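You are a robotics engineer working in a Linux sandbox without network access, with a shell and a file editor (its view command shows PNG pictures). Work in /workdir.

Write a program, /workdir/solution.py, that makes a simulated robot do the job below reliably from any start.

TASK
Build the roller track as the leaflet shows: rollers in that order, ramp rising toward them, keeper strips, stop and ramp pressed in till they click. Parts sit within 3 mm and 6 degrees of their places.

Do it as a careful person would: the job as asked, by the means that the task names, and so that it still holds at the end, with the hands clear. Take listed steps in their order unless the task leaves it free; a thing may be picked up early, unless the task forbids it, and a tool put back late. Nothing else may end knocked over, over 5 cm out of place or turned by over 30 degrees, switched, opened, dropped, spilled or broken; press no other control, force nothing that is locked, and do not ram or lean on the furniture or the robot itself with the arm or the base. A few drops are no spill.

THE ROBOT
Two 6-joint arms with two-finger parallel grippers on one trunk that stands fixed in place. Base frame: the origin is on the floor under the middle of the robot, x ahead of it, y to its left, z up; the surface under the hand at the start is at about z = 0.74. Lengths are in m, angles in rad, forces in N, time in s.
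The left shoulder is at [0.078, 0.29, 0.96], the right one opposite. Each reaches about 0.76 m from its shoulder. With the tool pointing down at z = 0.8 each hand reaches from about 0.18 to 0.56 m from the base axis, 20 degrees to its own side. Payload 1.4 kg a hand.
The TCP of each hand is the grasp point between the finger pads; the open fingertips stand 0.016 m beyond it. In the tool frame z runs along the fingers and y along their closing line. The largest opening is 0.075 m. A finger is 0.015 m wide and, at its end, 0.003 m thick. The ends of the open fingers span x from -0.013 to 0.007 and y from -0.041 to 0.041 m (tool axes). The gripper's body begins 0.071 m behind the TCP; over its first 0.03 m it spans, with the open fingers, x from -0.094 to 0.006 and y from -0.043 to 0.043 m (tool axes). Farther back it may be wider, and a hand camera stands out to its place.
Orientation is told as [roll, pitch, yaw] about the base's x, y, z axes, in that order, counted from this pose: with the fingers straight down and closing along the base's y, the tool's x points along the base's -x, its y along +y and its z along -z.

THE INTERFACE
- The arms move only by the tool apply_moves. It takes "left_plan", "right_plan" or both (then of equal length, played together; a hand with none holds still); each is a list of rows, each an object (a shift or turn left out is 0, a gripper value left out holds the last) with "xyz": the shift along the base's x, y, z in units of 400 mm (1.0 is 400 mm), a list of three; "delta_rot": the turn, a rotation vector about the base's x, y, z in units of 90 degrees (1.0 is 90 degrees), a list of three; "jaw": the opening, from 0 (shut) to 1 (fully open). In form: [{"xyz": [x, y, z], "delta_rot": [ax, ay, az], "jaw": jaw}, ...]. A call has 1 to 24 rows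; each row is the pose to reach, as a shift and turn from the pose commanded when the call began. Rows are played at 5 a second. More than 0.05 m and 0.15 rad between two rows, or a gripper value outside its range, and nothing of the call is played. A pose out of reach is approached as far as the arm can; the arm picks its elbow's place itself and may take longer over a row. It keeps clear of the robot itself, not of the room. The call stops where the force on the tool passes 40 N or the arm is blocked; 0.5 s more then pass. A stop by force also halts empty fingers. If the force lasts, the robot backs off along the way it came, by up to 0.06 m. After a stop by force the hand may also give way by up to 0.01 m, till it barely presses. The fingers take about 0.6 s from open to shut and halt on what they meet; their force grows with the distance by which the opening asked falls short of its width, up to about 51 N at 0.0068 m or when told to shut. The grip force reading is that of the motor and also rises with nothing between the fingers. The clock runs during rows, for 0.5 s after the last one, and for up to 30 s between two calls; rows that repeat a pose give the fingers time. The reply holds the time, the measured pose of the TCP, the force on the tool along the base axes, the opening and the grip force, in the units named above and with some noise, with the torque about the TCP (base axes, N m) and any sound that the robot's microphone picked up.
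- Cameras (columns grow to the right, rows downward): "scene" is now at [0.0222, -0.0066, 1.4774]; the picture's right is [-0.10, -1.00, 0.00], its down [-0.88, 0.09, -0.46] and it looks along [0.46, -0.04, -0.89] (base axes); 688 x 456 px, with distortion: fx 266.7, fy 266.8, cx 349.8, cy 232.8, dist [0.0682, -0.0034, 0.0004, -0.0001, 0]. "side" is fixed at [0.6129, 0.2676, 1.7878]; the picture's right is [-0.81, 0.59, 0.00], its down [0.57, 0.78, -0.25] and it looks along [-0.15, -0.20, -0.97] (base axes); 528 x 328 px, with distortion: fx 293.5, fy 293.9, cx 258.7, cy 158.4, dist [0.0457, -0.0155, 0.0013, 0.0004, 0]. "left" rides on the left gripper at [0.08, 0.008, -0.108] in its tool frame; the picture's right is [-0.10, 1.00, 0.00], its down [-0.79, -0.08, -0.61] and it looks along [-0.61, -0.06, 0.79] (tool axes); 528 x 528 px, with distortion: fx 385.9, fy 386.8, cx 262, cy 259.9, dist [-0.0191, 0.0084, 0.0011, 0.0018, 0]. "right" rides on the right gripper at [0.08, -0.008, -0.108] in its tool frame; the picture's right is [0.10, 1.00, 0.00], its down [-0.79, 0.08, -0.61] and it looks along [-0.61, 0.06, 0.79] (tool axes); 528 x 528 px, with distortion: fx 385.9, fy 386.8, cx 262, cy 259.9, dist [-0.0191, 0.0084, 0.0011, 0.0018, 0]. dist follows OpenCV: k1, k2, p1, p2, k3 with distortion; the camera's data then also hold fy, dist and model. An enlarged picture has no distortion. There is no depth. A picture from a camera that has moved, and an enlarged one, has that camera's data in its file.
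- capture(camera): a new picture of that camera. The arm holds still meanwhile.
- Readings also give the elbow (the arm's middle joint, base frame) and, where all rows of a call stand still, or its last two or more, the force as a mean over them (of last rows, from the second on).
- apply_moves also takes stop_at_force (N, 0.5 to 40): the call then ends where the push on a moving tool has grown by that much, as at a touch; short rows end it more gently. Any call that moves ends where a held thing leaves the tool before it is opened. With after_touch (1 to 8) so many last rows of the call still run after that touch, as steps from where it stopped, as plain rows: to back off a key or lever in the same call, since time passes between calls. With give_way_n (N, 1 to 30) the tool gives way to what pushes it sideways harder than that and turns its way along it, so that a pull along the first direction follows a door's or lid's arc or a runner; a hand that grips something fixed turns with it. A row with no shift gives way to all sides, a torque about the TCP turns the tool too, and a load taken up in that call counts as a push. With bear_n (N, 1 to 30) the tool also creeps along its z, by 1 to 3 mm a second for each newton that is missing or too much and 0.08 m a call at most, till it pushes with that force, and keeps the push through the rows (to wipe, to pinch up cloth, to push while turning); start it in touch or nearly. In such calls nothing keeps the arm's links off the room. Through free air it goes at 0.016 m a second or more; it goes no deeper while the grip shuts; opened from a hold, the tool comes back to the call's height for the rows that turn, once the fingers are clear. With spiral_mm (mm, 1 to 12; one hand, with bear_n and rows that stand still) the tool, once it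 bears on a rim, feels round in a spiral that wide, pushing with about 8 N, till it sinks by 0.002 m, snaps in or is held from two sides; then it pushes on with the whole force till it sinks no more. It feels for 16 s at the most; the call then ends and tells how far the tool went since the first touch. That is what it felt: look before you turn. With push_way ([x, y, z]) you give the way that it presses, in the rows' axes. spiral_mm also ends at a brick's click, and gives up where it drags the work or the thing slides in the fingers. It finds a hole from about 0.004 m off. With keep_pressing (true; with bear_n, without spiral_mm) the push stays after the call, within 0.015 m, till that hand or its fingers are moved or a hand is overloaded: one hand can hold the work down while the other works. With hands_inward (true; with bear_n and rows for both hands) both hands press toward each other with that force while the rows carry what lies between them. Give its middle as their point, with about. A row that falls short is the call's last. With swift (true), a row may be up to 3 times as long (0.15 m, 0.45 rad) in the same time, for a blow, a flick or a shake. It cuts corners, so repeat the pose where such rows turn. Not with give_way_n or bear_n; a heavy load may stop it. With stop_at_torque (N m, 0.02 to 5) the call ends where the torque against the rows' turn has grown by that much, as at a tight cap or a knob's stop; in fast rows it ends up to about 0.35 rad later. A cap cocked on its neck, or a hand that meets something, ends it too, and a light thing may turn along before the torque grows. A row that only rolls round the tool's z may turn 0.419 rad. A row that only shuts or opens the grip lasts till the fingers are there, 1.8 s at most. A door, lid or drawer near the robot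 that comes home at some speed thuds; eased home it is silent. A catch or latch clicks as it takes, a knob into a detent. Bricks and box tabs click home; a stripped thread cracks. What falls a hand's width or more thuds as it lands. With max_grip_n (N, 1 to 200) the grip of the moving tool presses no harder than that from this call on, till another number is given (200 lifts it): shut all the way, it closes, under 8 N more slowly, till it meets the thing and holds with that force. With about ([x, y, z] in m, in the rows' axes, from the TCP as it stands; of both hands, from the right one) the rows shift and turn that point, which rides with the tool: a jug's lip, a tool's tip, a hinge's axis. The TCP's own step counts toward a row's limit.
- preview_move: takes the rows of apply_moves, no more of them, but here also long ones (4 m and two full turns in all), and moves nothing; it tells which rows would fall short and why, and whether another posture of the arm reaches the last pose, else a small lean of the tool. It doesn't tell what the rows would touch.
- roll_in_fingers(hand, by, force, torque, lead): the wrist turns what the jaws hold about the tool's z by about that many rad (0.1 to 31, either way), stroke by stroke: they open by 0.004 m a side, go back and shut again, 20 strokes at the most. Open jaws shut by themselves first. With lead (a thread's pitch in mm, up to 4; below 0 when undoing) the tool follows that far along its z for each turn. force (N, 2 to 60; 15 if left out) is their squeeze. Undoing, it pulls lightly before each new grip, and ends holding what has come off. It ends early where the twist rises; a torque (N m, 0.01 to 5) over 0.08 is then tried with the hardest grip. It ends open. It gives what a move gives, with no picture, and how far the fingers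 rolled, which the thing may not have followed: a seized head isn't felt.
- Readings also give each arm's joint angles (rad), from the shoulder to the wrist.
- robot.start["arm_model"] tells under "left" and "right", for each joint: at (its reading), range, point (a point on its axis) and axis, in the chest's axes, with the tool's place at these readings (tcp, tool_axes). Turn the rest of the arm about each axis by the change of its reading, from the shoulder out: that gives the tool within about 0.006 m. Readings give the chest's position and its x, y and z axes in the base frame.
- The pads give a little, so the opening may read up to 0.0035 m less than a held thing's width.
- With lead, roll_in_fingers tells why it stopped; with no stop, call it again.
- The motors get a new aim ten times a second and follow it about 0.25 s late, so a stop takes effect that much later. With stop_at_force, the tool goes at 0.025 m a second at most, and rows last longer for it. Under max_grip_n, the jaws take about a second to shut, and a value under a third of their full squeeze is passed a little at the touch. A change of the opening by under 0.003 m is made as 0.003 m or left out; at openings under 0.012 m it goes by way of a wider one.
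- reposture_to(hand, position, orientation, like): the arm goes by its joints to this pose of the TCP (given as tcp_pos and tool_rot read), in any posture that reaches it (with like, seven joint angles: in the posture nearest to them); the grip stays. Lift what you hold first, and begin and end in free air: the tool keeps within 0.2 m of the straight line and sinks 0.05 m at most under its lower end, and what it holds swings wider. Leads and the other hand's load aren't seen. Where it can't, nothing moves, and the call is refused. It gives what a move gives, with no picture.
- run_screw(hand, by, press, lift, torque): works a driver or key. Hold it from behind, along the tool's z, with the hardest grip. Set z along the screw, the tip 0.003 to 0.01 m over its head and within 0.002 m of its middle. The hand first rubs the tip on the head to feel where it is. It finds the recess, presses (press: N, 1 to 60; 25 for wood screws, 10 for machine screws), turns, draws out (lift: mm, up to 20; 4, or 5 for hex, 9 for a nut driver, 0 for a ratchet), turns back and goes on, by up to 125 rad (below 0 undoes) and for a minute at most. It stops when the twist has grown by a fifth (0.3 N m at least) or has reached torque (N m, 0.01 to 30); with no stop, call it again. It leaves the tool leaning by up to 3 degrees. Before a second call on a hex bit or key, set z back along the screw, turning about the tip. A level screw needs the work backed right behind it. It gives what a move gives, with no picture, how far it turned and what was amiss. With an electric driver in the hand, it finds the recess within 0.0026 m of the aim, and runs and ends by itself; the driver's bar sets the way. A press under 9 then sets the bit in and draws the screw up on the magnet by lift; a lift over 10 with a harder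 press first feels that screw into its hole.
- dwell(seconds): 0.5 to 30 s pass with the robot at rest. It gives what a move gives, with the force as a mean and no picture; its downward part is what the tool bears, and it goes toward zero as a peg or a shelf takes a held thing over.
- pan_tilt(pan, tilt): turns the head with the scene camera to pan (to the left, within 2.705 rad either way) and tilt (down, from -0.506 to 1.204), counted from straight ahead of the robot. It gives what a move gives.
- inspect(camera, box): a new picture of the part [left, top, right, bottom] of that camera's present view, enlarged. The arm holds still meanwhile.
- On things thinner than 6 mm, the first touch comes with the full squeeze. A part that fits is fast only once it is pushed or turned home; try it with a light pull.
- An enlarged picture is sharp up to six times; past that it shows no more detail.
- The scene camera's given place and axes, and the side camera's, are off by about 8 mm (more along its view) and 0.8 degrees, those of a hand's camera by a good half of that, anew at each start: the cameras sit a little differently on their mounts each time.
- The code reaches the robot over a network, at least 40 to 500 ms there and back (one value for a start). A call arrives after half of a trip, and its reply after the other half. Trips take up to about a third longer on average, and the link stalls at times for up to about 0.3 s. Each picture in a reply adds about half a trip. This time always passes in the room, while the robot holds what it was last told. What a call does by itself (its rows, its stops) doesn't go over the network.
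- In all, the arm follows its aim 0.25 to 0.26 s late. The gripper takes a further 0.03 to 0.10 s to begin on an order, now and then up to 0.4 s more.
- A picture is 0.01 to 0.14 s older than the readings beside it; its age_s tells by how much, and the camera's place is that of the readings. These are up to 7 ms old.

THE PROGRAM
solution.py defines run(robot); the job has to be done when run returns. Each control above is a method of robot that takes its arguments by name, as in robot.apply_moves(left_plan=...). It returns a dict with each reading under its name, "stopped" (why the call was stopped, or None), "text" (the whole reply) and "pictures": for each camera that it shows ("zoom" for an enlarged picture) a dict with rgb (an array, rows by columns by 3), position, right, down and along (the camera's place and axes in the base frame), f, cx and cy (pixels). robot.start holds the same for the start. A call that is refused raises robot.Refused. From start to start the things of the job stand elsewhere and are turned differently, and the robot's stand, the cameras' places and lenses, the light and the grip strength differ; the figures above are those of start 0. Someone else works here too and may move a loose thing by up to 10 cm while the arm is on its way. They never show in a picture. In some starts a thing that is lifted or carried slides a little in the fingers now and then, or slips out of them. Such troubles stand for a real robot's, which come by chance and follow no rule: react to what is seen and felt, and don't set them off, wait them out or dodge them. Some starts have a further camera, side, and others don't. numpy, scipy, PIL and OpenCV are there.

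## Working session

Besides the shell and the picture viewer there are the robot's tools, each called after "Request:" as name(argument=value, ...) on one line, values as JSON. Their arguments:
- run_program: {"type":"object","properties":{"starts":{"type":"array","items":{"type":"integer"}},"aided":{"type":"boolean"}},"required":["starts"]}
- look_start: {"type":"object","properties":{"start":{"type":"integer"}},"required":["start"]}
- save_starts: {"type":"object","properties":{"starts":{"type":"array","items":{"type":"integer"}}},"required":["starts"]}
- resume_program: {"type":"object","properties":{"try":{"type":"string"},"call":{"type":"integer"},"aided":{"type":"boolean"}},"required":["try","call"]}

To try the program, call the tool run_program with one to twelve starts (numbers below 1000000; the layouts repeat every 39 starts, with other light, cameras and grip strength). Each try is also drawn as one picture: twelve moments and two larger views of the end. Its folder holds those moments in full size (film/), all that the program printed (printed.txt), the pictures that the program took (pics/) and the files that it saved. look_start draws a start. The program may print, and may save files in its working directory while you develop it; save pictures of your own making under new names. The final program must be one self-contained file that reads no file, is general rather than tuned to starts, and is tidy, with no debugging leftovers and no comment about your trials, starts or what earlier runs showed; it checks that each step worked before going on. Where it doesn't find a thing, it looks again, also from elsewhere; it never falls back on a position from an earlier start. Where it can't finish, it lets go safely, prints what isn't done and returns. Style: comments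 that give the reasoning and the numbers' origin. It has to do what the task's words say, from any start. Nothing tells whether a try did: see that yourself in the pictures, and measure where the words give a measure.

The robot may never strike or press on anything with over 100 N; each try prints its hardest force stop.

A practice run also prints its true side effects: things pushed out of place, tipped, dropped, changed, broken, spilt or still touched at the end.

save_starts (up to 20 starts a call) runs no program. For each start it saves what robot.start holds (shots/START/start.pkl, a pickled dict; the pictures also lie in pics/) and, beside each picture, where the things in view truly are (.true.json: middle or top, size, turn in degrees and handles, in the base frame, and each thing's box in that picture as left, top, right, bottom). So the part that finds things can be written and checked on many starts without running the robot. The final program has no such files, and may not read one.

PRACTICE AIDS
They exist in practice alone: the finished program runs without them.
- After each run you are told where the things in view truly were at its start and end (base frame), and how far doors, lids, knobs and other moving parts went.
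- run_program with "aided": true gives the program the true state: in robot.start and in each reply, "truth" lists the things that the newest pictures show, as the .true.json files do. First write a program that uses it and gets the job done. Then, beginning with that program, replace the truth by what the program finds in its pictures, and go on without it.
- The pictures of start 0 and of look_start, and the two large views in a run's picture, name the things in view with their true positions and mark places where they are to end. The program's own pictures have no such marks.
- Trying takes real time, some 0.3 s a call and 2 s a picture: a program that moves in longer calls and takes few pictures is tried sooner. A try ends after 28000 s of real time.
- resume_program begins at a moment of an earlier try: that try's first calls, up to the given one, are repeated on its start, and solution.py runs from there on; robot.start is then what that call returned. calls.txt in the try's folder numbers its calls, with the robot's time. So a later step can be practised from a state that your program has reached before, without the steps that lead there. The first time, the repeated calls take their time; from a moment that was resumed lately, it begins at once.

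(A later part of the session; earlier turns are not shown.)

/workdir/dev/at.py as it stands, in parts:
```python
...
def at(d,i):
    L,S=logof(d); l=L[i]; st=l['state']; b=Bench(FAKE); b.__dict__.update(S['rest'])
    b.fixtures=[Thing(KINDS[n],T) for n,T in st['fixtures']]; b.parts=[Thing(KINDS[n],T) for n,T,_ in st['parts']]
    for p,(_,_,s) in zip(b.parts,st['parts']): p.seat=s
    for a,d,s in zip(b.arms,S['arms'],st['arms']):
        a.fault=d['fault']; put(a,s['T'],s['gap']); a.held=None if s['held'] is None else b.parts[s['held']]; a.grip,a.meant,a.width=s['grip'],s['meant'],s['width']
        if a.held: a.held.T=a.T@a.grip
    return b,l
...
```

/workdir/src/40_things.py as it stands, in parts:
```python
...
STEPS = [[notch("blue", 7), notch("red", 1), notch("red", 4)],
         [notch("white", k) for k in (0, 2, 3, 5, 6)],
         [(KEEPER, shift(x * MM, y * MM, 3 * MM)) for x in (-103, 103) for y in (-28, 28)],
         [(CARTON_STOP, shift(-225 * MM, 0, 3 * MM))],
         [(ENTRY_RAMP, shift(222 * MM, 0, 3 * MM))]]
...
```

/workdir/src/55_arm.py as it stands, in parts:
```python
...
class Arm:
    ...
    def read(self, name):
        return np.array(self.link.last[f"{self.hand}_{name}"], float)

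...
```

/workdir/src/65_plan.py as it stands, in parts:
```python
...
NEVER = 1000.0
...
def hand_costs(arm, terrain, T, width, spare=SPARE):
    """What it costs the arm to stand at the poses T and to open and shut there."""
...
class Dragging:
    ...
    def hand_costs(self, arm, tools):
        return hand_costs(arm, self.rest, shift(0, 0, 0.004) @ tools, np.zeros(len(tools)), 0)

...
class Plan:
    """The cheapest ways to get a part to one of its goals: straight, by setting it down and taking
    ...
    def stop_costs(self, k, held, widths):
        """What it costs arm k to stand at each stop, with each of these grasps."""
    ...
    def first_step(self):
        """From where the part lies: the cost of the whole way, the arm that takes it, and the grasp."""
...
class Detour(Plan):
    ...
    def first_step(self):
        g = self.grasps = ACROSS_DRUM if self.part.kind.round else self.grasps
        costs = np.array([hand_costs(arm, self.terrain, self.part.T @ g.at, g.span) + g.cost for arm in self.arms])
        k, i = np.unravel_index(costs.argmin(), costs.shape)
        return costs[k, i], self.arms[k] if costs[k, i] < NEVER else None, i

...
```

Request:
run_program(starts=[0,22,24,26,27,28,29,30,31,32], aided=true)

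```text
start 0: the program ran to its end; ended at 1573 s after 726 calls; force stops 0; side effects: none; picture: runs/039_start0/film.png
truly, at the start (base frame, m): track channel middle [0.367, 0.03, 0.756], turned -92.0 degrees; plain roller middle [0.306, 0.335, 0.763], turned 0.0 degrees; brake roller middle [0.372, -0.335, 0.763], turned 0.0 degrees; plain roller middle [0.437, 0.335, 0.763], turned 0.0 degrees; plain roller middle [0.504, 0.335, 0.763], turned 0.0 degrees; brake roller middle [0.503, -0.335, 0.763], turned 0.0 degrees; plain roller middle [0.437, -0.335, 0.763], turned 0.0 degrees; plain roller middle [0.305, -0.335, 0.763], turned 0.0 degrees; entry roller middle [0.371, 0.335, 0.763], turned 0.0 degrees; keeper strip middle [0.635, 0.174, 0.745], turned 91.0 degrees; keeper strip middle [0.486, 0.136, 0.763], turned 73.0 degrees; keeper strip middle [0.49, -0.135, 0.763], turned -90.0 degrees; keeper strip middle [0.603, -0.068, 0.745], turned 101.0 degrees; carton stop middle [0.251, -0.124, 0.751], turned -154.0 degrees; entry ramp middle [0.257, 0.185, 0.755], turned -75.0 degrees
truly, at the end (base frame, m): track channel middle [0.367, 0.03, 0.756], turned -92.0 degrees; plain roller middle [0.373, 0.212, 0.765], turned -92.0 degrees; brake roller middle [0.366, 0.004, 0.765], turned 88.0 degrees; plain roller middle [0.369, 0.108, 0.765], turned -92.0 degrees; plain roller middle [0.368, 0.056, 0.765], turned -92.0 degrees; brake roller middle [0.371, 0.16, 0.765], turned 88.0 degrees; plain roller middle [0.364, -0.047, 0.765], turned 88.0 degrees; plain roller middle [0.362, -0.1, 0.765], turned 88.0 degrees; entry roller middle [0.36, -0.152, 0.765], turned -92.0 degrees; keeper strip middle [0.335, -0.073, 0.762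], turned -92.0 degrees; keeper strip middle [0.399, 0.133, 0.762], turned 88.0 degrees; keeper strip middle [0.391, -0.075, 0.762], turned -92.0 degrees; keeper strip middle [0.343, 0.135, 0.762], turned 88.0 degrees; carton stop middle [0.375, 0.255, 0.778], turned 88.0 degrees; entry ramp middle [0.359, -0.192, 0.764], turned -92.0 degrees
The roller track is built.
troubles 0 real 987 cpu 132

start 22: the program ran to its end; ended at 1561 s after 792 calls; force stops 0; side effects: none; picture: runs/039_start22/film.png
truly, at the start (base frame, m): track channel middle [0.395, -0.05, 0.756], turned -90.0 degrees; plain roller middle [0.306, 0.285, 0.763], turned 0.0 degrees; brake roller middle [0.372, -0.385, 0.763], turned 0.0 degrees; plain roller middle [0.437, 0.285, 0.763], turned 0.0 degrees; plain roller middle [0.504, 0.285, 0.763], turned 0.0 degrees; brake roller middle [0.503, -0.385, 0.763], turned 0.0 degrees; plain roller middle [0.437, -0.385, 0.763], turned 0.0 degrees; plain roller middle [0.305, -0.385, 0.763], turned 0.0 degrees; entry roller middle [0.371, 0.285, 0.763], turned 0.0 degrees; keeper strip middle [0.617, -0.215, 0.745], turned -85.0 degrees; keeper strip middle [0.617, 0.082, 0.745], turned -84.0 degrees; keeper strip middle [0.286, 0.053, 0.745], turned -125.0 degrees; keeper strip middle [0.463, -0.208, 0.759], turned 96.0 degrees; carton stop middle [0.299, -0.284, 0.751], turned 32.0 degrees; entry ramp middle [0.291, 0.199, 0.755], turned -58.0 degrees
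truly, at the end (base frame, m): track channel middle [0.393, -0.05, 0.756], turned -90.0 degrees; plain roller middle [0.393, 0.027, 0.765], turned -90.0 degrees; brake roller middle [0.393, -0.076, 0.765], turned 90.0 degrees; plain roller middle [0.393, 0.131, 0.765], turned -90.0 degrees; plain roller middle [0.393, -0.024, 0.765], turned -90.0 degrees; brake roller middle [0.393, 0.08, 0.765], turned 90.0 degrees; plain roller middle [0.393, -0.128, 0.765], turned 90.0 degrees; plain roller middle [0.394, -0.18, 0.765], turned 90.0 degrees; entry roller middle [0.393, -0.232, 0.765], turned -90.0 degrees; keeper strip middle [0.421, 0.054, 0.762], turned 90.0 degrees; keeper strip middle [0.365, 0.054, 0.762], turned 90.0 degrees; keeper strip middle [0.366, -0.154, 0.762], turned -90.0 degrees; keeper strip middle [0.422, -0.154, 0.762], turned -90.0 degrees; carton stop middle [0.393, 0.175, 0.778], turned -90.0 degrees; entry ramp middle [0.394, -0.272, 0.764], turned -90.0 degrees
The roller track is built.
troubles 0 real 1058 cpu 155

start 24: the program ran to its end; ended at 1605 s after 897 calls; force stops 0; side effects: none; picture: runs/039_start24/film.png
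truly, at the start (base frame, m): track channel middle [0.445, 0.05, 0.756], turned -90.0 degrees; plain roller middle [0.356, 0.385, 0.763], turned 0.0 degrees; brake roller middle [0.422, -0.285, 0.763], turned 0.0 degrees; plain roller middle [0.487, 0.385, 0.763], turned 0.0 degrees; plain roller middle [0.554, 0.385, 0.763], turned 0.0 degrees; brake roller middle [0.553, -0.285, 0.763], turned 0.0 degrees; plain roller middle [0.487, -0.285, 0.763], turned 0.0 degrees; plain roller middle [0.355, -0.285, 0.763], turned 0.0 degrees; entry roller middle [0.421, 0.385, 0.763], turned 0.0 degrees; keeper strip middle [0.298, 0.128, 0.745], turned -90.0 degrees; keeper strip middle [0.639, 0.256, 0.747], turned -109.0 degrees; keeper strip middle [0.669, -0.021, 0.745], turned 91.0 degrees; keeper strip middle [0.588, -0.085, 0.763], turned -90.0 degrees; carton stop middle [0.536, -0.197, 0.751], turned -14.0 degrees; entry ramp middle [0.358, 0.144, 0.755], turned 141.0 degrees
truly, at the end (base frame, m): track channel middle [0.433, 0.051, 0.756], turned -92.0 degrees; plain roller middle [0.44, 0.232, 0.765], turned -92.0 degrees; brake roller middle [0.432, 0.024, 0.765], turned 88.0 degrees; plain roller middle [0.436, 0.129, 0.765], turned -92.0 degrees; plain roller middle [0.435, 0.076, 0.765], turned -92.0 degrees; brake roller middle [0.438, 0.181, 0.765], turned 87.0 degrees; plain roller middle [0.428, -0.079, 0.765], turned 87.0 degrees; plain roller middle [0.43, -0.027, 0.765], turned 88.0 degrees; entry roller middle [0.426, -0.131, 0.765], turned -92.0 degrees; keeper strip middle [0.457, -0.054, 0.762], turned 88.0 degrees; keeper strip middle [0.409, 0.155, 0.762], turned -92.0 degrees; keeper strip middle [0.465, 0.153, 0.762], turned 88.0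 degrees; keeper strip middle [0.401, -0.052, 0.762], turned 88.0 degrees; carton stop middle [0.442, 0.275, 0.778], turned -92.0 degrees; entry ramp middle [0.424, -0.171, 0.764], turned -92.0 degrees
The roller track is built.
troubles 3 real 1168 cpu 201

start 26: the program ran to its end; ended at 1793 s after 842 calls; force stops 0; side effects: none; picture: runs/039_start26/film.png
truly, at the start (base frame, m): track channel middle [0.413, 0.009, 0.756], turned -90.0 degrees; plain roller middle [0.306, 0.385, 0.763], turned 0.0 degrees; brake roller middle [0.372, -0.285, 0.763], turned 0.0 degrees; plain roller middle [0.437, 0.385, 0.763], turned 0.0 degrees; plain roller middle [0.504, 0.385, 0.763], turned 0.0 degrees; brake roller middle [0.503, -0.285, 0.763], turned 0.0 degrees; plain roller middle [0.437, -0.285, 0.763], turned 0.0 degrees; plain roller middle [0.305, -0.285, 0.763], turned 0.0 degrees; entry roller middle [0.371, 0.385, 0.763], turned 0.0 degrees; keeper strip middle [0.607, 0.283, 0.745], turned 83.0 degrees; keeper strip middle [0.323, 0.328, 0.745], turned 0.0 degrees; keeper strip middle [0.307, 0.029, 0.745], turned -67.0 degrees; keeper strip middle [0.582, -0.034, 0.748], turned -128.0 degrees; carton stop middle [0.296, -0.197, 0.751], turned 159.0 degrees; entry ramp middle [0.288, 0.485, 0.755], turned 59.0 degrees
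truly, at the end (base frame, m): track channel middle [0.412, 0.009, 0.756], turned -90.0 degrees; plain roller middle [0.41, 0.191, 0.765], turned -89.0 degrees; brake roller middle [0.412, -0.016, 0.765], turned 90.0 degrees; plain roller middle [0.411, 0.087, 0.765], turned -89.0 degrees; plain roller middle [0.411, 0.035, 0.765], turned -89.0 degrees; brake roller middle [0.41, 0.139, 0.765], turned 89.0 degrees; plain roller middle [0.412, -0.069, 0.765], turned 90.0 degrees; plain roller middle [0.412, -0.121, 0.765], turned 91.0 degrees; entry roller middle [0.413, -0.173, 0.765], turned -90.0 degrees; keeper strip middle [0.384, -0.095, 0.762], turned 90.0 degrees; keeper strip middle [0.439, 0.113, 0.762], turned 90.0 degrees; keeper strip middle [0.44, -0.094, 0.762], turned -90.0 degrees; keeper strip middle [0.383, 0.113, 0.762], turned 90.0 degrees; carton stop middle [0.41, 0.234, 0.778], turned -90.0 degrees; entry ramp middle [0.413, -0.213, 0.764], turned -90.0 degrees
The roller track is built.
troubles 3 real 1149 cpu 175

start 27: the program ran to its end; ended at 1366 s after 795 calls; force stops 0; side effects: none; picture: runs/039_start27/film.png
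truly, at the start (base frame, m): track channel middle [0.395, 0.0, 0.756], turned -90.0 degrees; plain roller middle [0.306, 0.335, 0.763], turned 0.0 degrees; brake roller middle [0.372, -0.335, 0.763], turned 0.0 degrees; plain roller middle [0.437, 0.335, 0.763], turned 0.0 degrees; plain roller middle [0.504, 0.335, 0.763], turned 0.0 degrees; brake roller middle [0.503, -0.335, 0.763], turned 0.0 degrees; plain roller middle [0.437, -0.335, 0.763], turned 0.0 degrees; plain roller middle [0.305, -0.335, 0.763], turned 0.0 degrees; entry roller middle [0.371, 0.335, 0.763], turned 0.0 degrees; keeper strip middle [0.491, 0.135, 0.763], turned -90.0 degrees; keeper strip middle [0.575, 0.11, 0.747], turned 79.0 degrees; keeper strip middle [0.461, -0.187, 0.747], turned 88.0 degrees; keeper strip middle [0.538, -0.135, 0.763], turned -90.0 degrees; carton stop middle [0.286, -0.048, 0.751], turned -154.0 degrees; entry ramp middle [0.249, 0.235, 0.755], turned 65.0 degrees
truly, at the end (base frame, m): track channel middle [0.395, 0.0, 0.756], turned -90.0 degrees; plain roller middle [0.394, 0.182, 0.765], turned -90.0 degrees; brake roller middle [0.394, 0.13, 0.765], turned 90.0 degrees; plain roller middle [0.394, 0.026, 0.765], turned -89.0 degrees; plain roller middle [0.394, 0.078, 0.765], turned -90.0 degrees; brake roller middle [0.394, -0.026, 0.765], turned 90.0 degrees; plain roller middle [0.394, -0.13, 0.765], turned 90.0 degrees; plain roller middle [0.395, -0.078, 0.765], turned 90.0 degrees; entry roller middle [0.394, -0.182, 0.765], turned -90.0 degrees; keeper strip middle [0.423, 0.104, 0.762], turned -90.0 degrees; keeper strip middle [0.367, -0.104, 0.762], turned 90.0 degrees; keeper strip middle [0.367, 0.104, 0.762], turned 90.0 degrees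; keeper strip middle [0.423, -0.104, 0.762], turned -90.0 degrees; carton stop middle [0.395, 0.225, 0.778], turned -90.0 degrees; entry ramp middle [0.394, -0.222, 0.764], turned -90.0 degrees
The roller track is built.
troubles 2 real 996 cpu 162

start 28: the program ran to its end; ended at 1403 s after 761 calls; force stops 0; side effects: none; picture: runs/039_start28/film.png
truly, at the start (base frame, m): track channel middle [0.395, 0.05, 0.756], turned -90.0 degrees; plain roller middle [0.306, 0.385, 0.763], turned 0.0 degrees; brake roller middle [0.372, -0.285, 0.763], turned 0.0 degrees; plain roller middle [0.437, 0.385, 0.763], turned 0.0 degrees; plain roller middle [0.504, 0.385, 0.763], turned 0.0 degrees; brake roller middle [0.503, -0.285, 0.763], turned 0.0 degrees; plain roller middle [0.437, -0.285, 0.763], turned 0.0 degrees; plain roller middle [0.305, -0.285, 0.763], turned 0.0 degrees; entry roller middle [0.371, 0.385, 0.763], turned 0.0 degrees; keeper strip middle [0.597, 0.338, 0.745], turned 98.0 degrees; keeper strip middle [0.539, 0.185, 0.763], turned -90.0 degrees; keeper strip middle [0.283, -0.002, 0.745], turned 91.0 degrees; keeper strip middle [0.514, -0.044, 0.756], turned -121.0 degrees; carton stop middle [0.337, -0.432, 0.751], turned -83.0 degrees; entry ramp middle [0.251, 0.223, 0.755], turned 97.0 degrees
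truly, at the end (base frame, m): track channel middle [0.394, 0.05, 0.756], turned -90.0 degrees; plain roller middle [0.394, 0.232, 0.765], turned -90.0 degrees; brake roller middle [0.393, 0.024, 0.765], turned 90.0 degrees; plain roller middle [0.394, 0.076, 0.765], turned -90.0 degrees; plain roller middle [0.393, 0.128, 0.765], turned -90.0 degrees; brake roller middle [0.394, 0.18, 0.765], turned 90.0 degrees; plain roller middle [0.393, -0.028, 0.765], turned 90.0 degrees; plain roller middle [0.393, -0.079, 0.765], turned 90.0 degrees; entry roller middle [0.393, -0.132, 0.765], turned -90.0 degrees; keeper strip middle [0.422, -0.054, 0.762], turned 90.0 degrees; keeper strip middle [0.422, 0.154, 0.762], turned -90.0 degrees; keeper strip middle [0.366, 0.154, 0.762], turned 90.0 degrees; keeper strip middle [0.366, -0.054, 0.762], turned -90.0 degrees; carton stop middle [0.394, 0.275, 0.778], turned -90.0 degrees; entry ramp middle [0.393, -0.172, 0.764], turned -90.0 degrees
The roller track is built.
troubles 0 real 1003 cpu 143

start 29: the program ran to its end; ended at 1741 s after 904 calls; force stops 0; side effects: none; picture: runs/039_start29/film.png
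truly, at the start (base frame, m): track channel middle [0.492, -0.151, 0.756], turned -83.0 degrees; plain roller middle [0.406, 0.235, 0.763], turned 0.0 degrees; brake roller middle [0.472, -0.435, 0.763], turned 0.0 degrees; plain roller middle [0.537, 0.235, 0.763], turned 0.0 degrees; plain roller middle [0.604, 0.235, 0.763], turned 0.0 degrees; brake roller middle [0.603, -0.435, 0.763], turned 0.0 degrees; plain roller middle [0.537, -0.435, 0.763], turned 0.0 degrees; plain roller middle [0.405, -0.435, 0.763], turned 0.0 degrees; entry roller middle [0.471, 0.235, 0.763], turned 0.0 degrees; keeper strip middle [0.309, 0.126, 0.745], turned -100.0 degrees; keeper strip middle [0.539, 0.183, 0.747], turned -176.0 degrees; keeper strip middle [0.59, -0.235, 0.763], turned -90.0 degrees; keeper strip middle [0.638, -0.235, 0.763], turned -90.0 degrees; carton stop middle [0.33, -0.292, 0.751], turned 177.0 degrees; entry ramp middle [0.598, -0.097, 0.755], turned -176.0 degrees
truly, at the end (base frame, m): track channel middle [0.483, -0.153, 0.756], turned -81.0 degrees; plain roller middle [0.454, 0.027, 0.765], turned -80.0 degrees; brake roller middle [0.488, -0.178, 0.765], turned -81.0 degrees; plain roller middle [0.47, -0.076, 0.765], turned -81.0 degrees; plain roller middle [0.504, -0.281, 0.765], turned -81.0 degrees; brake roller middle [0.463, -0.025, 0.765], turned 99.0 degrees; plain roller middle [0.496, -0.229, 0.765], turned -81.0 degrees; plain roller middle [0.479, -0.127, 0.765], turned -80.0 degrees; entry roller middle [0.512, -0.332, 0.765], turned -81.0 degrees; keeper strip middle [0.494, -0.046, 0.762], turned 99.0 degrees; keeper strip middle [0.439, -0.055, 0.762], turned 99.0 degrees; keeper strip middle [0.472, -0.26, 0.762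], turned 99.0 degrees; keeper strip middle [0.528, -0.251, 0.762], turned -81.0 degrees; carton stop middle [0.447, 0.069, 0.778], turned -81.0 degrees; entry ramp middle [0.519, -0.372, 0.764], turned -81.0 degrees
The roller track is built.
troubles 6 real 1238 cpu 223

start 30: the program ran to its end; ended at 2024 s after 1056 calls; force stops 0; side effects: none; picture: runs/039_start30/film.png
truly, at the start (base frame, m): track channel middle [0.433, -0.003, 0.756], turned -92.0 degrees; plain roller middle [0.356, 0.335, 0.763], turned 0.0 degrees; brake roller middle [0.422, -0.335, 0.763], turned 0.0 degrees; plain roller middle [0.487, 0.335, 0.763], turned 0.0 degrees; plain roller middle [0.554, 0.335, 0.763], turned 0.0 degrees; brake roller middle [0.553, -0.335, 0.763], turned 0.0 degrees; plain roller middle [0.487, -0.335, 0.763], turned 0.0 degrees; plain roller middle [0.355, -0.335, 0.763], turned 0.0 degrees; entry roller middle [0.421, 0.335, 0.763], turned 0.0 degrees; keeper strip middle [0.541, 0.135, 0.763], turned -90.0 degrees; keeper strip middle [0.678, -0.05, 0.745], turned -93.0 degrees; keeper strip middle [0.548, -0.101, 0.763], turned -110.0 degrees; keeper strip middle [0.565, -0.447, 0.745], turned 156.0 degrees; carton stop middle [0.653, -0.225, 0.751], turned 169.0 degrees; entry ramp middle [0.305, 0.031, 0.755], turned 72.0 degrees
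truly, at the end (base frame, m): track channel middle [0.427, -0.002, 0.756], turned -92.0 degrees; plain roller middle [0.434, 0.18, 0.765], turned -92.0 degrees; brake roller middle [0.425, -0.028, 0.765], turned 87.0 degrees; plain roller middle [0.422, -0.131, 0.765], turned 88.0 degrees; plain roller middle [0.427, 0.024, 0.765], turned -91.0 degrees; brake roller middle [0.432, 0.129, 0.765], turned 88.0 degrees; plain roller middle [0.429, 0.076, 0.765], turned 87.0 degrees; plain roller middle [0.423, -0.08, 0.765], turned 87.0 degrees; entry roller middle [0.419, -0.184, 0.765], turned 88.0 degrees; keeper strip middle [0.459, 0.101, 0.762], turned 88.0 degrees; keeper strip middle [0.395, -0.104, 0.762], turned -92.0 degrees; keeper strip middle [0.451, -0.106, 0.762], turned -92.0 degrees; keeper strip middle [0.403, 0.103, 0.762], turned 88.0 degrees; carton stop middle [0.435, 0.223, 0.778], turned -92.0 degrees; entry ramp middle [0.418, -0.223, 0.764], turned -92.0 degrees
The roller track is built.
troubles 9 real 1333 cpu 222

start 31: the program ran to its end; ended at 1456 s after 745 calls; force stops 0; side effects: none; picture: runs/039_start31/film.png
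truly, at the start (base frame, m): track channel middle [0.395, -0.122, 0.756], turned -89.0 degrees; plain roller middle [0.306, 0.235, 0.763], turned 0.0 degrees; brake roller middle [0.372, -0.435, 0.763], turned 0.0 degrees; plain roller middle [0.437, 0.235, 0.763], turned 0.0 degrees; plain roller middle [0.504, 0.235, 0.763], turned 0.0 degrees; brake roller middle [0.503, -0.435, 0.763], turned 0.0 degrees; plain roller middle [0.437, -0.435, 0.763], turned 0.0 degrees; plain roller middle [0.305, -0.435, 0.763], turned 0.0 degrees; entry roller middle [0.371, 0.235, 0.763], turned 0.0 degrees; keeper strip middle [0.461, -0.111, 0.759], turned -87.0 degrees; keeper strip middle [0.525, 0.073, 0.763], turned -89.0 degrees; keeper strip middle [0.279, -0.262, 0.745], turned -69.0 degrees; keeper strip middle [0.575, -0.339, 0.747], turned 93.0 degrees; carton stop middle [0.619, -0.113, 0.751], turned -28.0 degrees; entry ramp middle [0.249, 0.008, 0.755], turned 132.0 degrees
truly, at the end (base frame, m): track channel middle [0.395, -0.122, 0.756], turned -89.0 degrees; plain roller middle [0.394, -0.095, 0.765], turned -88.0 degrees; brake roller middle [0.392, 0.009, 0.765], turned 91.0 degrees; plain roller middle [0.393, -0.044, 0.765], turned -88.0 degrees; plain roller middle [0.392, 0.06, 0.765], turned -89.0 degrees; brake roller middle [0.395, -0.147, 0.765], turned 91.0 degrees; plain roller middle [0.396, -0.251, 0.765], turned -90.0 degrees; plain roller middle [0.396, -0.199, 0.765], turned 91.0 degrees; entry roller middle [0.397, -0.304, 0.765], turned -89.0 degrees; keeper strip middle [0.424, -0.225, 0.762], turned 91.0 degrees; keeper strip middle [0.421, -0.017, 0.762], turned -89.0 degrees; keeper strip middle [0.365, -0.018, 0.762], turned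 91.0 degrees; keeper strip middle [0.368, -0.226, 0.762], turned 91.0 degrees; carton stop middle [0.391, 0.103, 0.778], turned -89.0 degrees; entry ramp middle [0.398, -0.343, 0.764], turned -89.0 degrees
The roller track is built.
troubles 0 real 985 cpu 147

start 32: the program ran to its end; ended at 1644 s after 912 calls; force stops 0; side effects: none; picture: runs/039_start32/film.png
truly, at the start (base frame, m): track channel middle [0.465, -0.082, 0.756], turned -95.0 degrees; plain roller middle [0.406, 0.235, 0.763], turned 0.0 degrees; brake roller middle [0.472, -0.435, 0.763], turned 0.0 degrees; plain roller middle [0.537, 0.235, 0.763], turned 0.0 degrees; plain roller middle [0.604, 0.235, 0.763], turned 0.0 degrees; brake roller middle [0.603, -0.435, 0.763], turned 0.0 degrees; plain roller middle [0.537, -0.435, 0.763], turned 0.0 degrees; plain roller middle [0.405, -0.435, 0.763], turned 0.0 degrees; entry roller middle [0.471, 0.235, 0.763], turned 0.0 degrees; keeper strip middle [0.557, -0.012, 0.747], turned -88.0 degrees; keeper strip middle [0.709, 0.12, 0.745], turned -98.0 degrees; keeper strip middle [0.628, -0.26, 0.763], turned 69.0 degrees; keeper strip middle [0.717, -0.225, 0.745], turned 79.0 degrees; carton stop middle [0.346, 0.012, 0.751], turned 20.0 degrees; entry ramp middle [0.35, 0.326, 0.755], turned 159.0 degrees
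truly, at the end (base frame, m): track channel middle [0.448, -0.079, 0.756], turned -91.0 degrees; plain roller middle [0.451, 0.103, 0.765], turned -91.0 degrees; brake roller middle [0.448, -0.105, 0.765], turned 89.0 degrees; plain roller middle [0.446, -0.209, 0.765], turned -91.0 degrees; plain roller middle [0.45, -0.002, 0.765], turned -91.0 degrees; brake roller middle [0.45, 0.051, 0.765], turned 89.0 degrees; plain roller middle [0.447, -0.157, 0.765], turned 90.0 degrees; plain roller middle [0.448, -0.053, 0.765], turned 89.0 degrees; entry roller middle [0.445, -0.261, 0.765], turned -91.0 degrees; keeper strip middle [0.422, 0.025, 0.762], turned 89.0 degrees; keeper strip middle [0.474, -0.183, 0.762], turned 89.0 degrees; keeper strip middle [0.418, -0.183, 0.762], turned 89.0 degrees; keeper strip middle [0.478, 0.024, 0.762], turned 89.0 degrees; carton stop middle [0.452, 0.146, 0.778], turned -91.0 degrees; entry ramp middle [0.444, -0.301, 0.764], turned -91.0 degrees
The roller track is built.
troubles 4 real 1171 cpu 190
```

```bash
cd /workdir; for s in 24 26 27 29 30 32; do echo "== $s"; grep -nE '^(TROUBLE|INJECT)' runs/039_start$s/notes.txt; done; cat dev/sum.sh dev/ctx.sh
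```

```text
== 24
276:TROUBLE the keeper strip doesn't show to the other hand
309:TROUBLE the keeper strip is not in its seat
411:TROUBLE the fingers missed the keeper strip
== 26
108:TROUBLE the fingers missed the blue roller
437:TROUBLE stopped in row 6 (left hand): the held thing left the tool; the commanded pose is now the measured one
508:TROUBLE stopped in row 4 (right hand): the held thing left the tool; the commanded pose is now the measured one
== 27
132:TROUBLE no way on for the red roller
146:TROUBLE no way on for the red roller
== 29
83:TROUBLE the fingers missed the blue roller
202:TROUBLE the fingers missed the white roller
256:TROUBLE the fingers missed the white roller
408:TROUBLE the fingers met something beside the keeper strip
465:TROUBLE the channel is not where it was
484:TROUBLE the fingers met something beside the keeper strip
== 30
107:TROUBLE the fingers missed the red roller
118:TROUBLE the fingers missed the blue roller
149:TROUBLE the fingers missed the blue roller
191:TROUBLE the fingers missed the blue roller
322:TROUBLE the channel is not where it was
343:TROUBLE the channel is not where it was
534:TROUBLE the keeper strip slipped
552:TROUBLE a pose is out of reach
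569:TROUBLE stopped in row 6 (right hand): the held thing left the tool; the commanded pose is now the measured one
== 32
128:TROUBLE stopped in row 6 (right hand): the held thing left the tool; the commanded pose is now the measured one
140:TROUBLE the fingers missed the red roller
400:TROUBLE the keeper strip slipped
409:TROUBLE the keeper strip slipped
#!/bin/bash
# sum.sh dir : compact story
grep -E "^(TROUBLE|SEATED|pressed|CHECKPOINT|pick|drag|inserted|put away|to |Trace|[A-Za-z]*Error)|>>" $1/notes.txt | grep -v "heard: snap" | sed -e 's/ \[(\[.*//; s/keeper //; s/ lean0//; s/  */ /g; s/\[ /[/g; s/CHECKPOINT/CP/' | grep -v "^inserted 0" | cut -c1-${2:-130} | uniq -c | sed -e 's/^ *1 //'
#!/bin/bash
# ctx.sh dir pattern before [after] [nth]
n=$(grep -nE "$2" $1/notes.txt | sed -n "${5:-1}p" | cut -d: -f1); sed -n "$((n-$3)),$((n+${4:-0}))p" $1/notes.txt | sed -e 's/  */ /g; s/\[ /[/g' | cut -c1-${W:-190}
```

View /workdir/runs/039_start30/film.png

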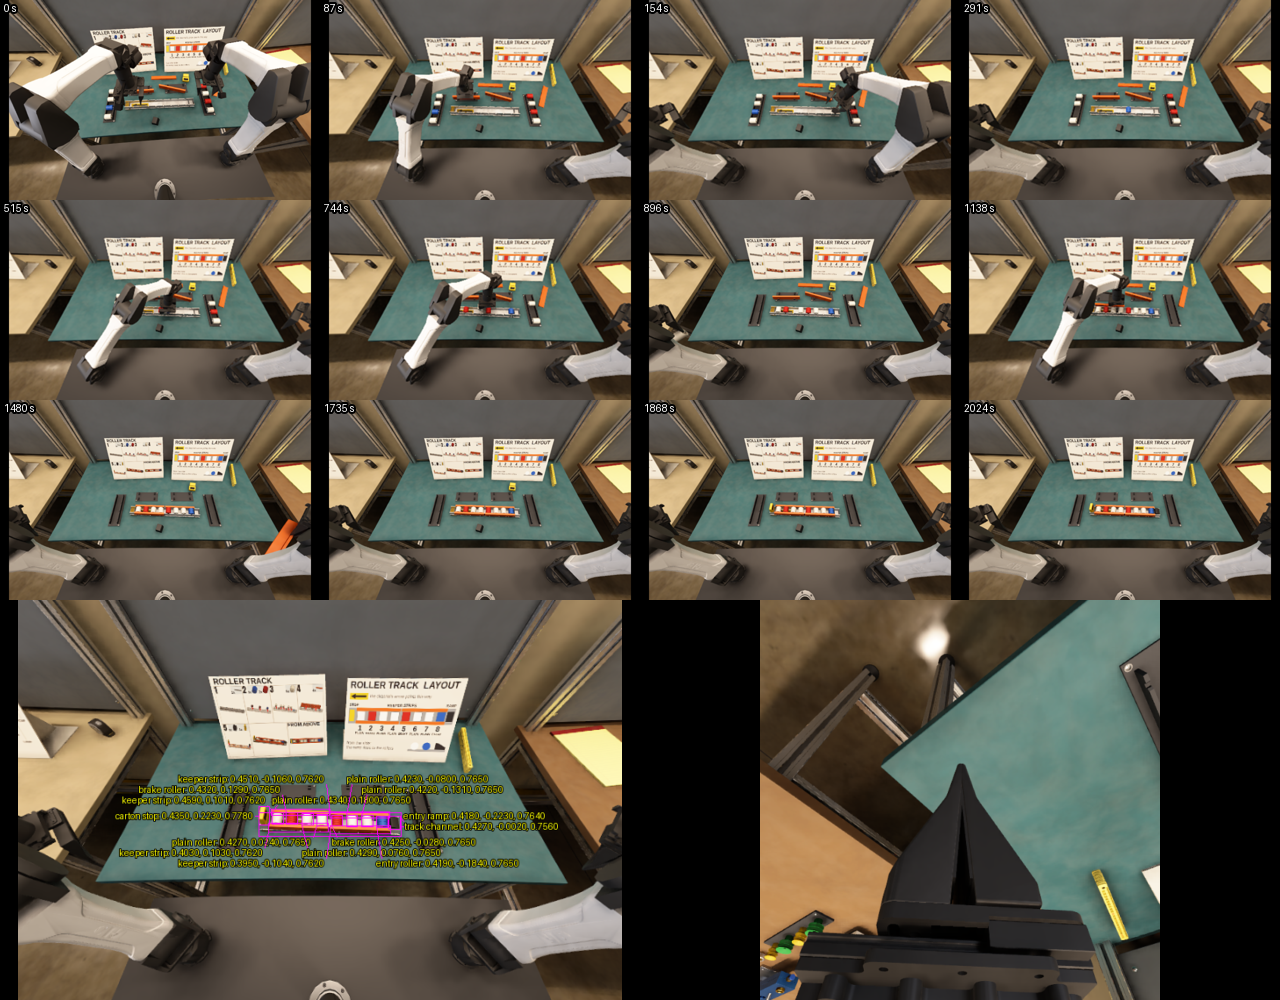

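```bash
cd /workdir; for n in 1 2 3 4; do dev/ctx.sh runs/039_start30 "fingers missed" 9 0 $n; echo; done; dev/ctx.sh runs/039_start26 "fingers missed" 9 0 1; echo;  dev/ctx.sh runs/039_start29 "fingers missed" 9 0 1; echo;  dev/ctx.sh runs/039_start29 "fingers missed" 9 0 2
```

```text
 sits red roller [0.74] [-0.4 -0.1 0.2 0.6 0. 0.2]
 #33 sits call 178
pick red roller left cost 1.3 [0.433 -0.087 0.765] w40 tip[-4 0 11] dir[0.34 0. -0.94] lean0
 settle left 0 [0.7 -0.2 -0.7] 0.11
 loose red roller [0.54] 0.54 [0. 0.9 -0.7] [-1.4 -1.8 -0.5] up 89.1
 #34 loose call 186
 settle left 1 [0.3 -0.4 -0.4] 0.14
 down [-0.8 0.7 -1.4] [-0.1 0.2 0.4] open 60
 gap 49.7 of 40.0 force 58
TROUBLE the fingers missed the red roller

 review [('kee', 0.89), ('kee', 0.93), ('kee', 0.83), ('kee', 0.9), ('blu', 0.73), ('red', 0.77), ('red', 0.76), ('whi', 0.79), ('whi', 0.77), ('whi', 0.75), ('whi', 0.74), ('whi', 0.73), ('
 #35 view call 204
pick blue roller right cost 0.8 [0.434 -0.036 0.765] w40 tip[0 0 12] dir[0. 0. -1.] lean0
 settle right 0 [-0.4 -0.9 -0.6] 0.31
 loose blue roller [0.68] 0.68 [0. 0.4 0.7] [-1. 1.4 0.1] up 89.6
 #36 loose call 209
 settle right 0 [0.3 -0.8 0.8] 0.31
 down [-2. 0.1 -4.2] [2.6 2.5 -0.1] open 60
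 gap 49.9 of 40.0 force 58
TROUBLE the fingers missed the blue roller

 sits red roller [0.52] [-0.1 -0.6 0.2 -0.9 0. -0.2]
 #41 sits call 248
pick blue roller right cost 1.3 [0.433 -0.035 0.765] w40 tip[4 0 11] dir[-0.34 0. -0.94] lean0
 settle right 0 [1. 0.3 -0.4] 0.31
 loose blue roller [0.63] 0.63 [-0. -0.7 -1.2] [-2.7 1.3 -0.6] up 89.7
 #42 loose call 252
 settle right 0 [0.3 -0.6 0.1] 0.28
 down [-0.4 0.4 -0.7] [-0.4 0.6 0.4] open 60
 gap 49.7 of 40.0 force 58
TROUBLE the fingers missed the blue roller

 #48 sits call 300
SEATED red roller t 560 [([0.433, 0.128, 0.765], 88.0, 11)] [([0.429, -0.002, 0.756], -92.0, 0)]
pick blue roller right cost 3.8 [0.43 -0.034 0.765] w40 tip[0 0 12] dir[0. 0. -1.] lean0
 settle right 0 [-0.4 -0.9 -0.5] 0.14
 loose blue roller [0.7] 0.70 [0. 0.8 1.2] [-0.8 -0.6 0. ] up 89.6
 #49 loose call 308
 settle right 0 [0.4 -0.4 0.4] 0.35
 down [-2.4 -0.9 -4.3] [-1.3 -2.9 0.3] open 60
 gap 49.9 of 40.0 force 58
TROUBLE the fingers missed the blue roller

 #33 sits call 177
SEATED red roller t 367 [([0.411, 0.139, 0.765], 89.0, 34)] [([0.413, 0.009, 0.756], -90.0, 0)]
pick blue roller right cost 0.8 [0.415 0.039 0.765] w40 tip[2 0 11] dir[-0.17 0. -0.98] lean0
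 settle right 0 [0.2 0.2 -0. ] 0.25
 loose blue roller [0.65] 0.65 [-0. -0.3 -0.3] [-0.7 1. -1. ] up 89.7
 #34 loose call 181
 settle right 3 [-0.4 -0.8 0.2] 0.36
 down [-1.3 -0.7 -3.3] [-2.8 -2.6 0.7] open 60
 gap 49.7 of 40.0 force 55
TROUBLE the fingers missed the blue roller

 sits blue roller [0.67] [0.6 -0.2 -0.2 0.5 -0. -0.2]
 #27 sits call 144
pick blue roller right cost 1.4 [0.465 0.038 0.765] w40 tip[4 0 11] dir[-0.34 0. -0.94] lean0
 settle right 0 [-0. 1. -0.7] 0.36
 loose blue roller [0.47] 0.47 [0.1 -0.9 -0.5] [-1.1 2.7 0.6] up 89.1
 #28 loose call 152
 settle right 0 [-0.3 -0. 0.3] 0.21
 down [-0.1 0. -0.8] [-0.3 -0.7 0.7] open 60
 gap 49.6 of 40.0 force 54
TROUBLE the fingers missed the blue roller

 #50 sits call 287
SEATED white roller t 530 [([0.48, -0.073, 0.765], -82.0, 34)] [([0.491, -0.151, 0.756], -82.0, 0)]
pick white roller right cost 2.4 [0.463 0.037 0.765] w40 tip[2 0 11] dir[-0.17 0. -0.98] lean0
 settle right 0 [0. -0.8 -0.4] 0.27
 loose white roller [0.83] 0.83 [-0. 0.3 0.2] [-0.7 0.2 -0.3] up 89.7
 #51 loose call 295
 settle right 0 [0.1 0. -1.2] 0.43
 down [-2.3 -1.5 -4.3] [-1.8 0. -0.6] open 60
 gap 49.6 of 40.0 force 54
TROUBLE the fingers missed the white roller
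```

```bash
cd /workdir; dev/ctx.sh runs/039_start27 "no way on" 14 26 1; echo;  dev/ctx.sh runs/039_start30 "channel is not" 10 24 1
```

```text
 channel 0.83 [0.2 -0.3 0.5 -0. 0. -0.1]
 sits red roller [0.65] [-0.1 -0.3 0.3 -0.4 0. -0.1]
 #37 sits call 199
SEATED red roller t 338 [([0.394, -0.026, 0.765], 90.0, 11)] [([0.395, 0.0, 0.756], -90.0, 0)]
pick red roller right cost 0.1 [0.368 -0.336 0.763] w36 tip[0 0 -3] dir[0. 0. -1.] lean0
 settle right 0 [1.4 -0.3 0. ] 0.18
 loose red roller [0.9] 0.90 [1.1 0. -0.2] [2.7 0.7 -0.3] up 88.9
 #38 loose call 203
 settle right 1 [0.4 -0.6 0.6] 0.17
 down [-0.2 1.4 0.2] [1. -0.7 0.7] open 56
 gap 34.8 of 36.2 force 54
 held 0.72 gap 34.8 [-0.3 0. 0.2 0. 0.2 -0. ]
 #39 held call 210
put away red roller [0.36 -0.6 0.77] 0.1
TROUBLE no way on for the red roller
 channel again [0.82 0.82 0.65 0.66] [0.7 0.6 0. 0. -0. 0.1]
 review [('blu*', 0.81), ('red*', 0.61), ('kee', 0.77), ('kee', 0.86), ('kee', 0.68), ('kee', 0.88), ('red', 0.77), ('whi', 0.78), ('whi', 0.75), ('whi', 0.74), ('whi', 0.74), ('whi', 0.69),
 #40 view call 229
pick red roller right cost 0.0 [0.358 -0.6 0.759] w36 tip[0 0 -3] dir[0. 0. -1.] lean0
 settle right 0 [-0.5 -1.1 -0.3] 0.30
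 loose red roller [0.8] 0.80 [-0. -1.2 0.1] [1.7 2.7 -0.6] up 88.8
 #41 loose call 233
 settle right 0 [-0.2 -0. -1.4] 0.23
 down [0. 0.3 0.5] [-0.3 -0.7 0.3] open 56
 gap 34.7 of 36.2 force 54
 held 0.74 gap 34.7 [-0.7 0.1 0.7 0. -0.3 -0. ]
 #42 held call 239
put away red roller [0.36 -0.6 0.772] 0.1
TROUBLE no way on for the red roller
 channel again [0.82 0.82 0.64 0.65] [0.7 0.6 0. 0. 0. 0.1]
 review [('blu*', 0.81), ('red*', 0.61), ('kee', 0.77), ('kee', 0.68), ('kee', 0.85), ('kee', 0.88), ('red', 0.78), ('whi', 0.78), ('whi', 0.75), ('whi', 0.71), ('whi', 0.71), ('whi', 0.73),
 #43 view call 257
pick red roller right cost 2.2 [0.36 -0.6 0.757] w40 tip[0 0 12] dir[0. 0. -1.] lean0
 settle right 0 [-0.3 -0.6 -0.9] 0.13
 loose red roller [0.71] 0.71 [0. 0.5 -0.1] [-0.8 0.2 0.8] up 89.9
 #44 loose call 261
 settle right 1 [0.1 -0.6 -0.5] 0.19
 down [-0.2 0.7 0.5] [-0.5 0.1 1.1] open 60
 gap 39.0 of 40.0 force 54
 held 0.67 gap 39.0 [0.5 -0. -1.1 0.1 -0. -0.2]
 #45 held call 268

 settle left 0 [-0.4 0.8 0.5] 0.31
 down [0.5 -1.4 -0.9] [0.4 -0.1 0.8] open 60
 gap 38.9 of 40.0 force 58
 held 0.87 gap 38.9 [0.3 0. -1.1 0.1 0. -0.1]
 #74 held call 466
next goal cost 0.1 [0.432 0.071 0.765]
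 settle left 0 [0.2 0.8 0.5] 0.12
 held 0.68 gap 38.9 [-0. -0.1 -0.1 -0.2 -0. 0.3]
 #75 held call 471
 channel 0.50 [1.9 0.9 -0.2 0. -0.1 -0.2]
TROUBLE the channel is not where it was
 channel again [0.83 0.83 0.62 0.63] [1.2 0.5 0. 0. 0. -0.1]
 review [('red*', 0.75), ('blu*', 0.75), ('red*', 0.76), ('whi*', 0.78), ('whi*', 0.77), ('whi*', 0.74), ('whi', 0.75), ('kee', 0.89), ('kee', 0.94), ('kee', 0.83), ('kee', 0.9), ('whi', 0.7
 #76 view call 483
next goal cost 2.5 [0.432 0.071 0.765]
 settle left 1 [0.7 -0.2 1.5] 0.29
 held 0.87 gap 38.9 [-0.2 0.1 0.2 0.2 0. -0.4]
 #77 held call 489
 channel 0.52 [1.3 0.6 0.1 0.1 -0.2 -0.2]
 sink 8 [-0.7 -0.3 8. ] [0.5 0. 1. ]
 sink 1 [-0.3 -0.4 3.2] [-0.4 1.3 1.6]
 sink -5 [-0.2 -0.6 2.8] [-0.7 -0.3 5.2]
 rub 1.5
 sink -4 [-0. -0.3 3. ] [-2.4 2.9 3.5]
 rub 3.0
 sink -4 [0.3 -0.4 2.6] [-5.2 3.1 4.4]
 sink -5 [0.3 -0.5 2.6] [1.2 1.1 7.2]
 settle left 0 [0.3 0.2 -0.5] 0.33
 held 0.88 gap 38.9 [0.1 -0. -0.2 -0.1 -0. 0.2]
 #78 held call 498
 channel 0.48 [0.2 0.1 -0.1 0.1 -0.1 0.1]
TROUBLE the channel is not where it was
 channel again [0.83 0.83 0.62 0.62] [-0. 0.3 0. 0. 0. 0.2]
 review [('red*', 0.75), ('blu*', 0.75), ('red*', 0.76), ('whi*', 0.78), ('whi*', 0.77), ('whi*', 0.74), ('whi', 0.75), ('kee', 0.89), ('kee', 0.93), ('kee', 0.83), ('kee', 0.9), ('whi', 0.7
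 #79 view call 510
```

```bash
cd /workdir; cat dev/at.py; cat dev/sub.py; cat dev/multi.py | head -30; dev/sum.sh runs/039_start27 | head -30
```

```text
# exec: at(dir,idx) -> bench as it was at that kept picture (offline)
exec(open('/workdir/dev/lib.py').read())
import gzip,functools
NOTES=[]; LOG=[{}]
def note(*a): NOTES.append(' '.join(str(x) for x in a))
def keep(*a,**k): pass
def mmdeg(T): return np.round(log_pose(T)*([1e3]*3+[1/DEG]*3),1)
def describe(k,i):
    g=k if isinstance(k,Grasps) else GRASPS[k.shape]; H=g.held[i]; A=g.at[i]
    return 'w%.0f tip%s dir%s lean%.0f'%(g.width[i]*1e3,np.round(apply(H,[0,0,TIP])*1e3).astype(int),np.round(H[:3,2],2),apart(A,H)[1]/DEG)
class Fake:
    Refused=KeyError
    def __init__(s): s.start=dict(pickle.load(open('/workdir/shots/0/start.pkl','rb')))
FAKE=Fake()
@functools.lru_cache(2)
def logof(d): return pickle.load(open(d+'/log.pkl','rb'))['log'],pickle.load(gzip.open(d+'/cp_cal.pkl','rb'))
def put(a,T,gap):
    R=chain(a.hand,a.angles_for(T))[0]; L=a.link.last=dict(a.link.last)
    L[a.hand+'_tcp_pos']=R[:3,3]; L[a.hand+'_tool_rot']=Rotation.from_matrix(R[:3,:3]@DOWN.T).as_euler('xyz'); L[a.hand+'_finger_gap']=gap; a.aim=R
def at(d,i):
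    L,S=logof(d); l=L[i]; st=l['state']; b=Bench(FAKE); b.__dict__.update(S['rest'])
    b.fixtures=[Thing(KINDS[n],T) for n,T in st['fixtures']]; b.parts=[Thing(KINDS[n],T) for n,T,_ in st['parts']]
    for p,(_,_,s) in zip(b.parts,st['parts']): p.seat=s
    for a,d,s in zip(b.arms,S['arms'],st['arms']):
        a.fault=d['fault']; put(a,s['T'],s['gap']); a.held=None if s['held'] is None else b.parts[s['held']]; a.grip,a.meant,a.width=s['grip'],s['meant'],s['width']
        if a.held: a.held.T=a.T@a.grip
    return b,l
def sight(b,l):
    a=b.arms[HANDS.index(l['hand'])]; p=unkeep(l); a.look=lambda rows=None:p
    return Sight(b,a)
def sub(f,a,b,n=1):
    f=f if f.startswith('/') else __import__('glob').glob('/workdir/src/'+f+'*')[0] if f[0].isdigit() else '/workdir/'+f
    s=open(f).read(); assert a in s,(f,a); open(f,'w').write(s.replace(a,b) if n==0 else s.replace(a,b,n))
def between(f,a,b,new):
    f=__import__('glob').glob('/workdir/src/'+f+'*')[0]
    s=open(f).read(); i=s.index(a); j=s.index(b,i) if b else len(s); open(f,'w').write(s[:i]+new+s[j:])
# multi.py run start:idx ... : kept pictures of several tries with their items
exec(open('/workdir/dev/lib.py').read())
import functools
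@functools.lru_cache(1)
def L(s): return pickle.load(open('/workdir/runs/%s_start%s/log.pkl'%(sys.argv[1],s),'rb'))['log']
ims=[]
for a in sys.argv[2:]:
    s,i=a.split(':'); l=L(s)[int(i)]; p=unkeep(l); items=[(KINDS[n].shape,inv(p.at)@T) for n,T in l.get('items',[])][:1 if l['tag']!='view' else None]; hid=[]
    if l.get('mount') is not None: g=make_gripper(l['gap']); del g.planes[-1]; hid=[(g,inv(l['mount']),0)]
    ims.append(overlay(p,items,hid,scale=400/p.size[0],gam=.75,step=5)[:330])
mont(ims,4,'/tmp/m.png',None,sys.argv[2:])
CP cal call 132 t 221.2
pick blue roller left cost 6.3 [0.368 0.334 0.763] w40 tip[0 0 10] dir[0. 0. -1.]
pick blue roller right cost 0.8 [0.392 -0.029 0.765] w40 tip[0 0 12] dir[0. 0. -1.]
SEATED blue roller t 299
pick red roller right cost 0.5 [0.5 -0.336 0.763] w40 tip[0 0 10] dir[0. 0. -1.]
SEATED red roller t 338
pick red roller right cost 0.1 [0.368 -0.336 0.763] w36 tip[0 0 -3] dir[0. 0. -1.]
put away red roller [0.36 -0.6 0.77] 0.1
TROUBLE no way on for the red roller
pick red roller right cost 0.0 [0.358 -0.6 0.759] w36 tip[0 0 -3] dir[0. 0. -1.]
put away red roller [0.36 -0.6 0.772] 0.1
TROUBLE no way on for the red roller
pick red roller right cost 2.2 [0.36 -0.6 0.757] w40 tip[0 0 12] dir[0. 0. -1.]
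SEATED red roller t 470
CP step0 call 301 t 506.2
pick white roller left cost 0.5 [0.302 0.334 0.763] w40 tip[2 0 9] dir[-0.17 0. -0.98]
SEATED white roller t 540
pick white roller right cost 0.5 [0.302 -0.337 0.763] w40 tip[2 0 9] dir[-0.17 0. -0.98]
SEATED white roller t 583
pick white roller left cost 0.5 [0.5 0.333 0.763] w40 tip[0 0 10] dir[0. 0. -1.]
SEATED white roller t 629
pick white roller right cost 0.5 [0.434 -0.336 0.763] w40 tip[0 0 10] dir[0. 0. -1.]
SEATED white roller t 674
pick white roller left cost 0.5 [0.434 0.333 0.763] w40 tip[0 0 10] dir[0. 0. -1.]
SEATED white roller t 718
CP step1 call 434 t 734.7
pick strip left cost 0.5 [0.487 0.134 0.763] w13 tip[0 0 30] dir[0. 0. -1.]
SEATED strip t 782
pressed True 0.0
pick strip right cost 0.6 [0.535 -0.136 0.763] w13 tip[0 0 30] dir[0. 0. -1.]
```

```bash
cd /workdir; cat > /tmp/t1.py <<'E'
exec(open('/workdir/dev/at.py').read())
b,l=at('/workdir/runs/039_start27',38)
part=[p for p in b.parts if p.kind.name.startswith('red') and p.seat is None][0]
print(part.middle)
seat=STEPS[0][1][1]
p=Plan(b,part,seat); print(p.first_step())
g=p.grasps
for k,arm in enumerate(b.arms):
    c=hand_costs(arm,p.terrain,part.T@g.at,g.span); print(arm.hand,'take',c.min())
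    sc=p.stop_costs(k,g.held,g.width)
    for (what,T,_),row in zip(p.stops,sc):
        if row.min()<NEVER and abs(T[2,2])>.999: print('   ',what,np.round(T[:3,3],3),'%.1f'%row.min())
for t in b.things: print(t.kind.name,np.round(t.middle,3))
E
python3 /tmp/t1.py
```

```text
[ 0.3678 -0.3365  0.763 ]
(1000.0, None, None)
left take 1000.0
    rest [0.391 0.181 0.765] 2.6
    rest [0.391 0.181 0.765] 2.6
    rest [0.391 0.077 0.765] 7.1
    rest [0.391 0.077 0.765] 7.1
    rest [0.391 0.025 0.765] 2.6
    rest [0.391 0.025 0.765] 2.6
    rest [ 0.391 -0.079  0.765] 2.6
    rest [ 0.391 -0.079  0.765] 2.6
    rest [ 0.391 -0.131  0.765] 3.1
    rest [ 0.391 -0.131  0.765] 3.1
right take 6.66133814775094e-16
    rest [0.391 0.181 0.765] 11.5
    rest [0.391 0.181 0.765] 11.5
    rest [0.391 0.077 0.765] 7.2
    rest [0.391 0.077 0.765] 7.2
    rest [0.391 0.025 0.765] 2.6
    rest [0.391 0.025 0.765] 2.6
    rest [ 0.391 -0.079  0.765] 2.6
    rest [ 0.391 -0.079  0.765] 2.6
    rest [ 0.391 -0.131  0.765] 2.6
    rest [ 0.391 -0.131  0.765] 2.6
channel [ 0.391 -0.001  0.756]
rack [0.401 0.334 0.753]
rack [ 0.401 -0.336  0.753]
holder [0.512 0.133 0.748]
holder [ 0.512 -0.136  0.748]
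keeper strip [0.571 0.109 0.745]
keeper strip [ 0.457 -0.188  0.749]
keeper strip [ 0.535 -0.136  0.763]
keeper strip [0.487 0.134 0.763]
blue roller [ 0.391 -0.183  0.765]
red roller [ 0.368 -0.336  0.763]
red roller [ 0.391 -0.027  0.765]
white roller [0.302 0.334 0.763]
white roller [ 0.302 -0.337  0.763]
white roller [0.5   0.333 0.763]
white roller [0.434 0.333 0.763]
white roller [ 0.434 -0.336  0.763]
stop [0.381 0.112 0.766]
ramp [0.246 0.234 0.755]
```

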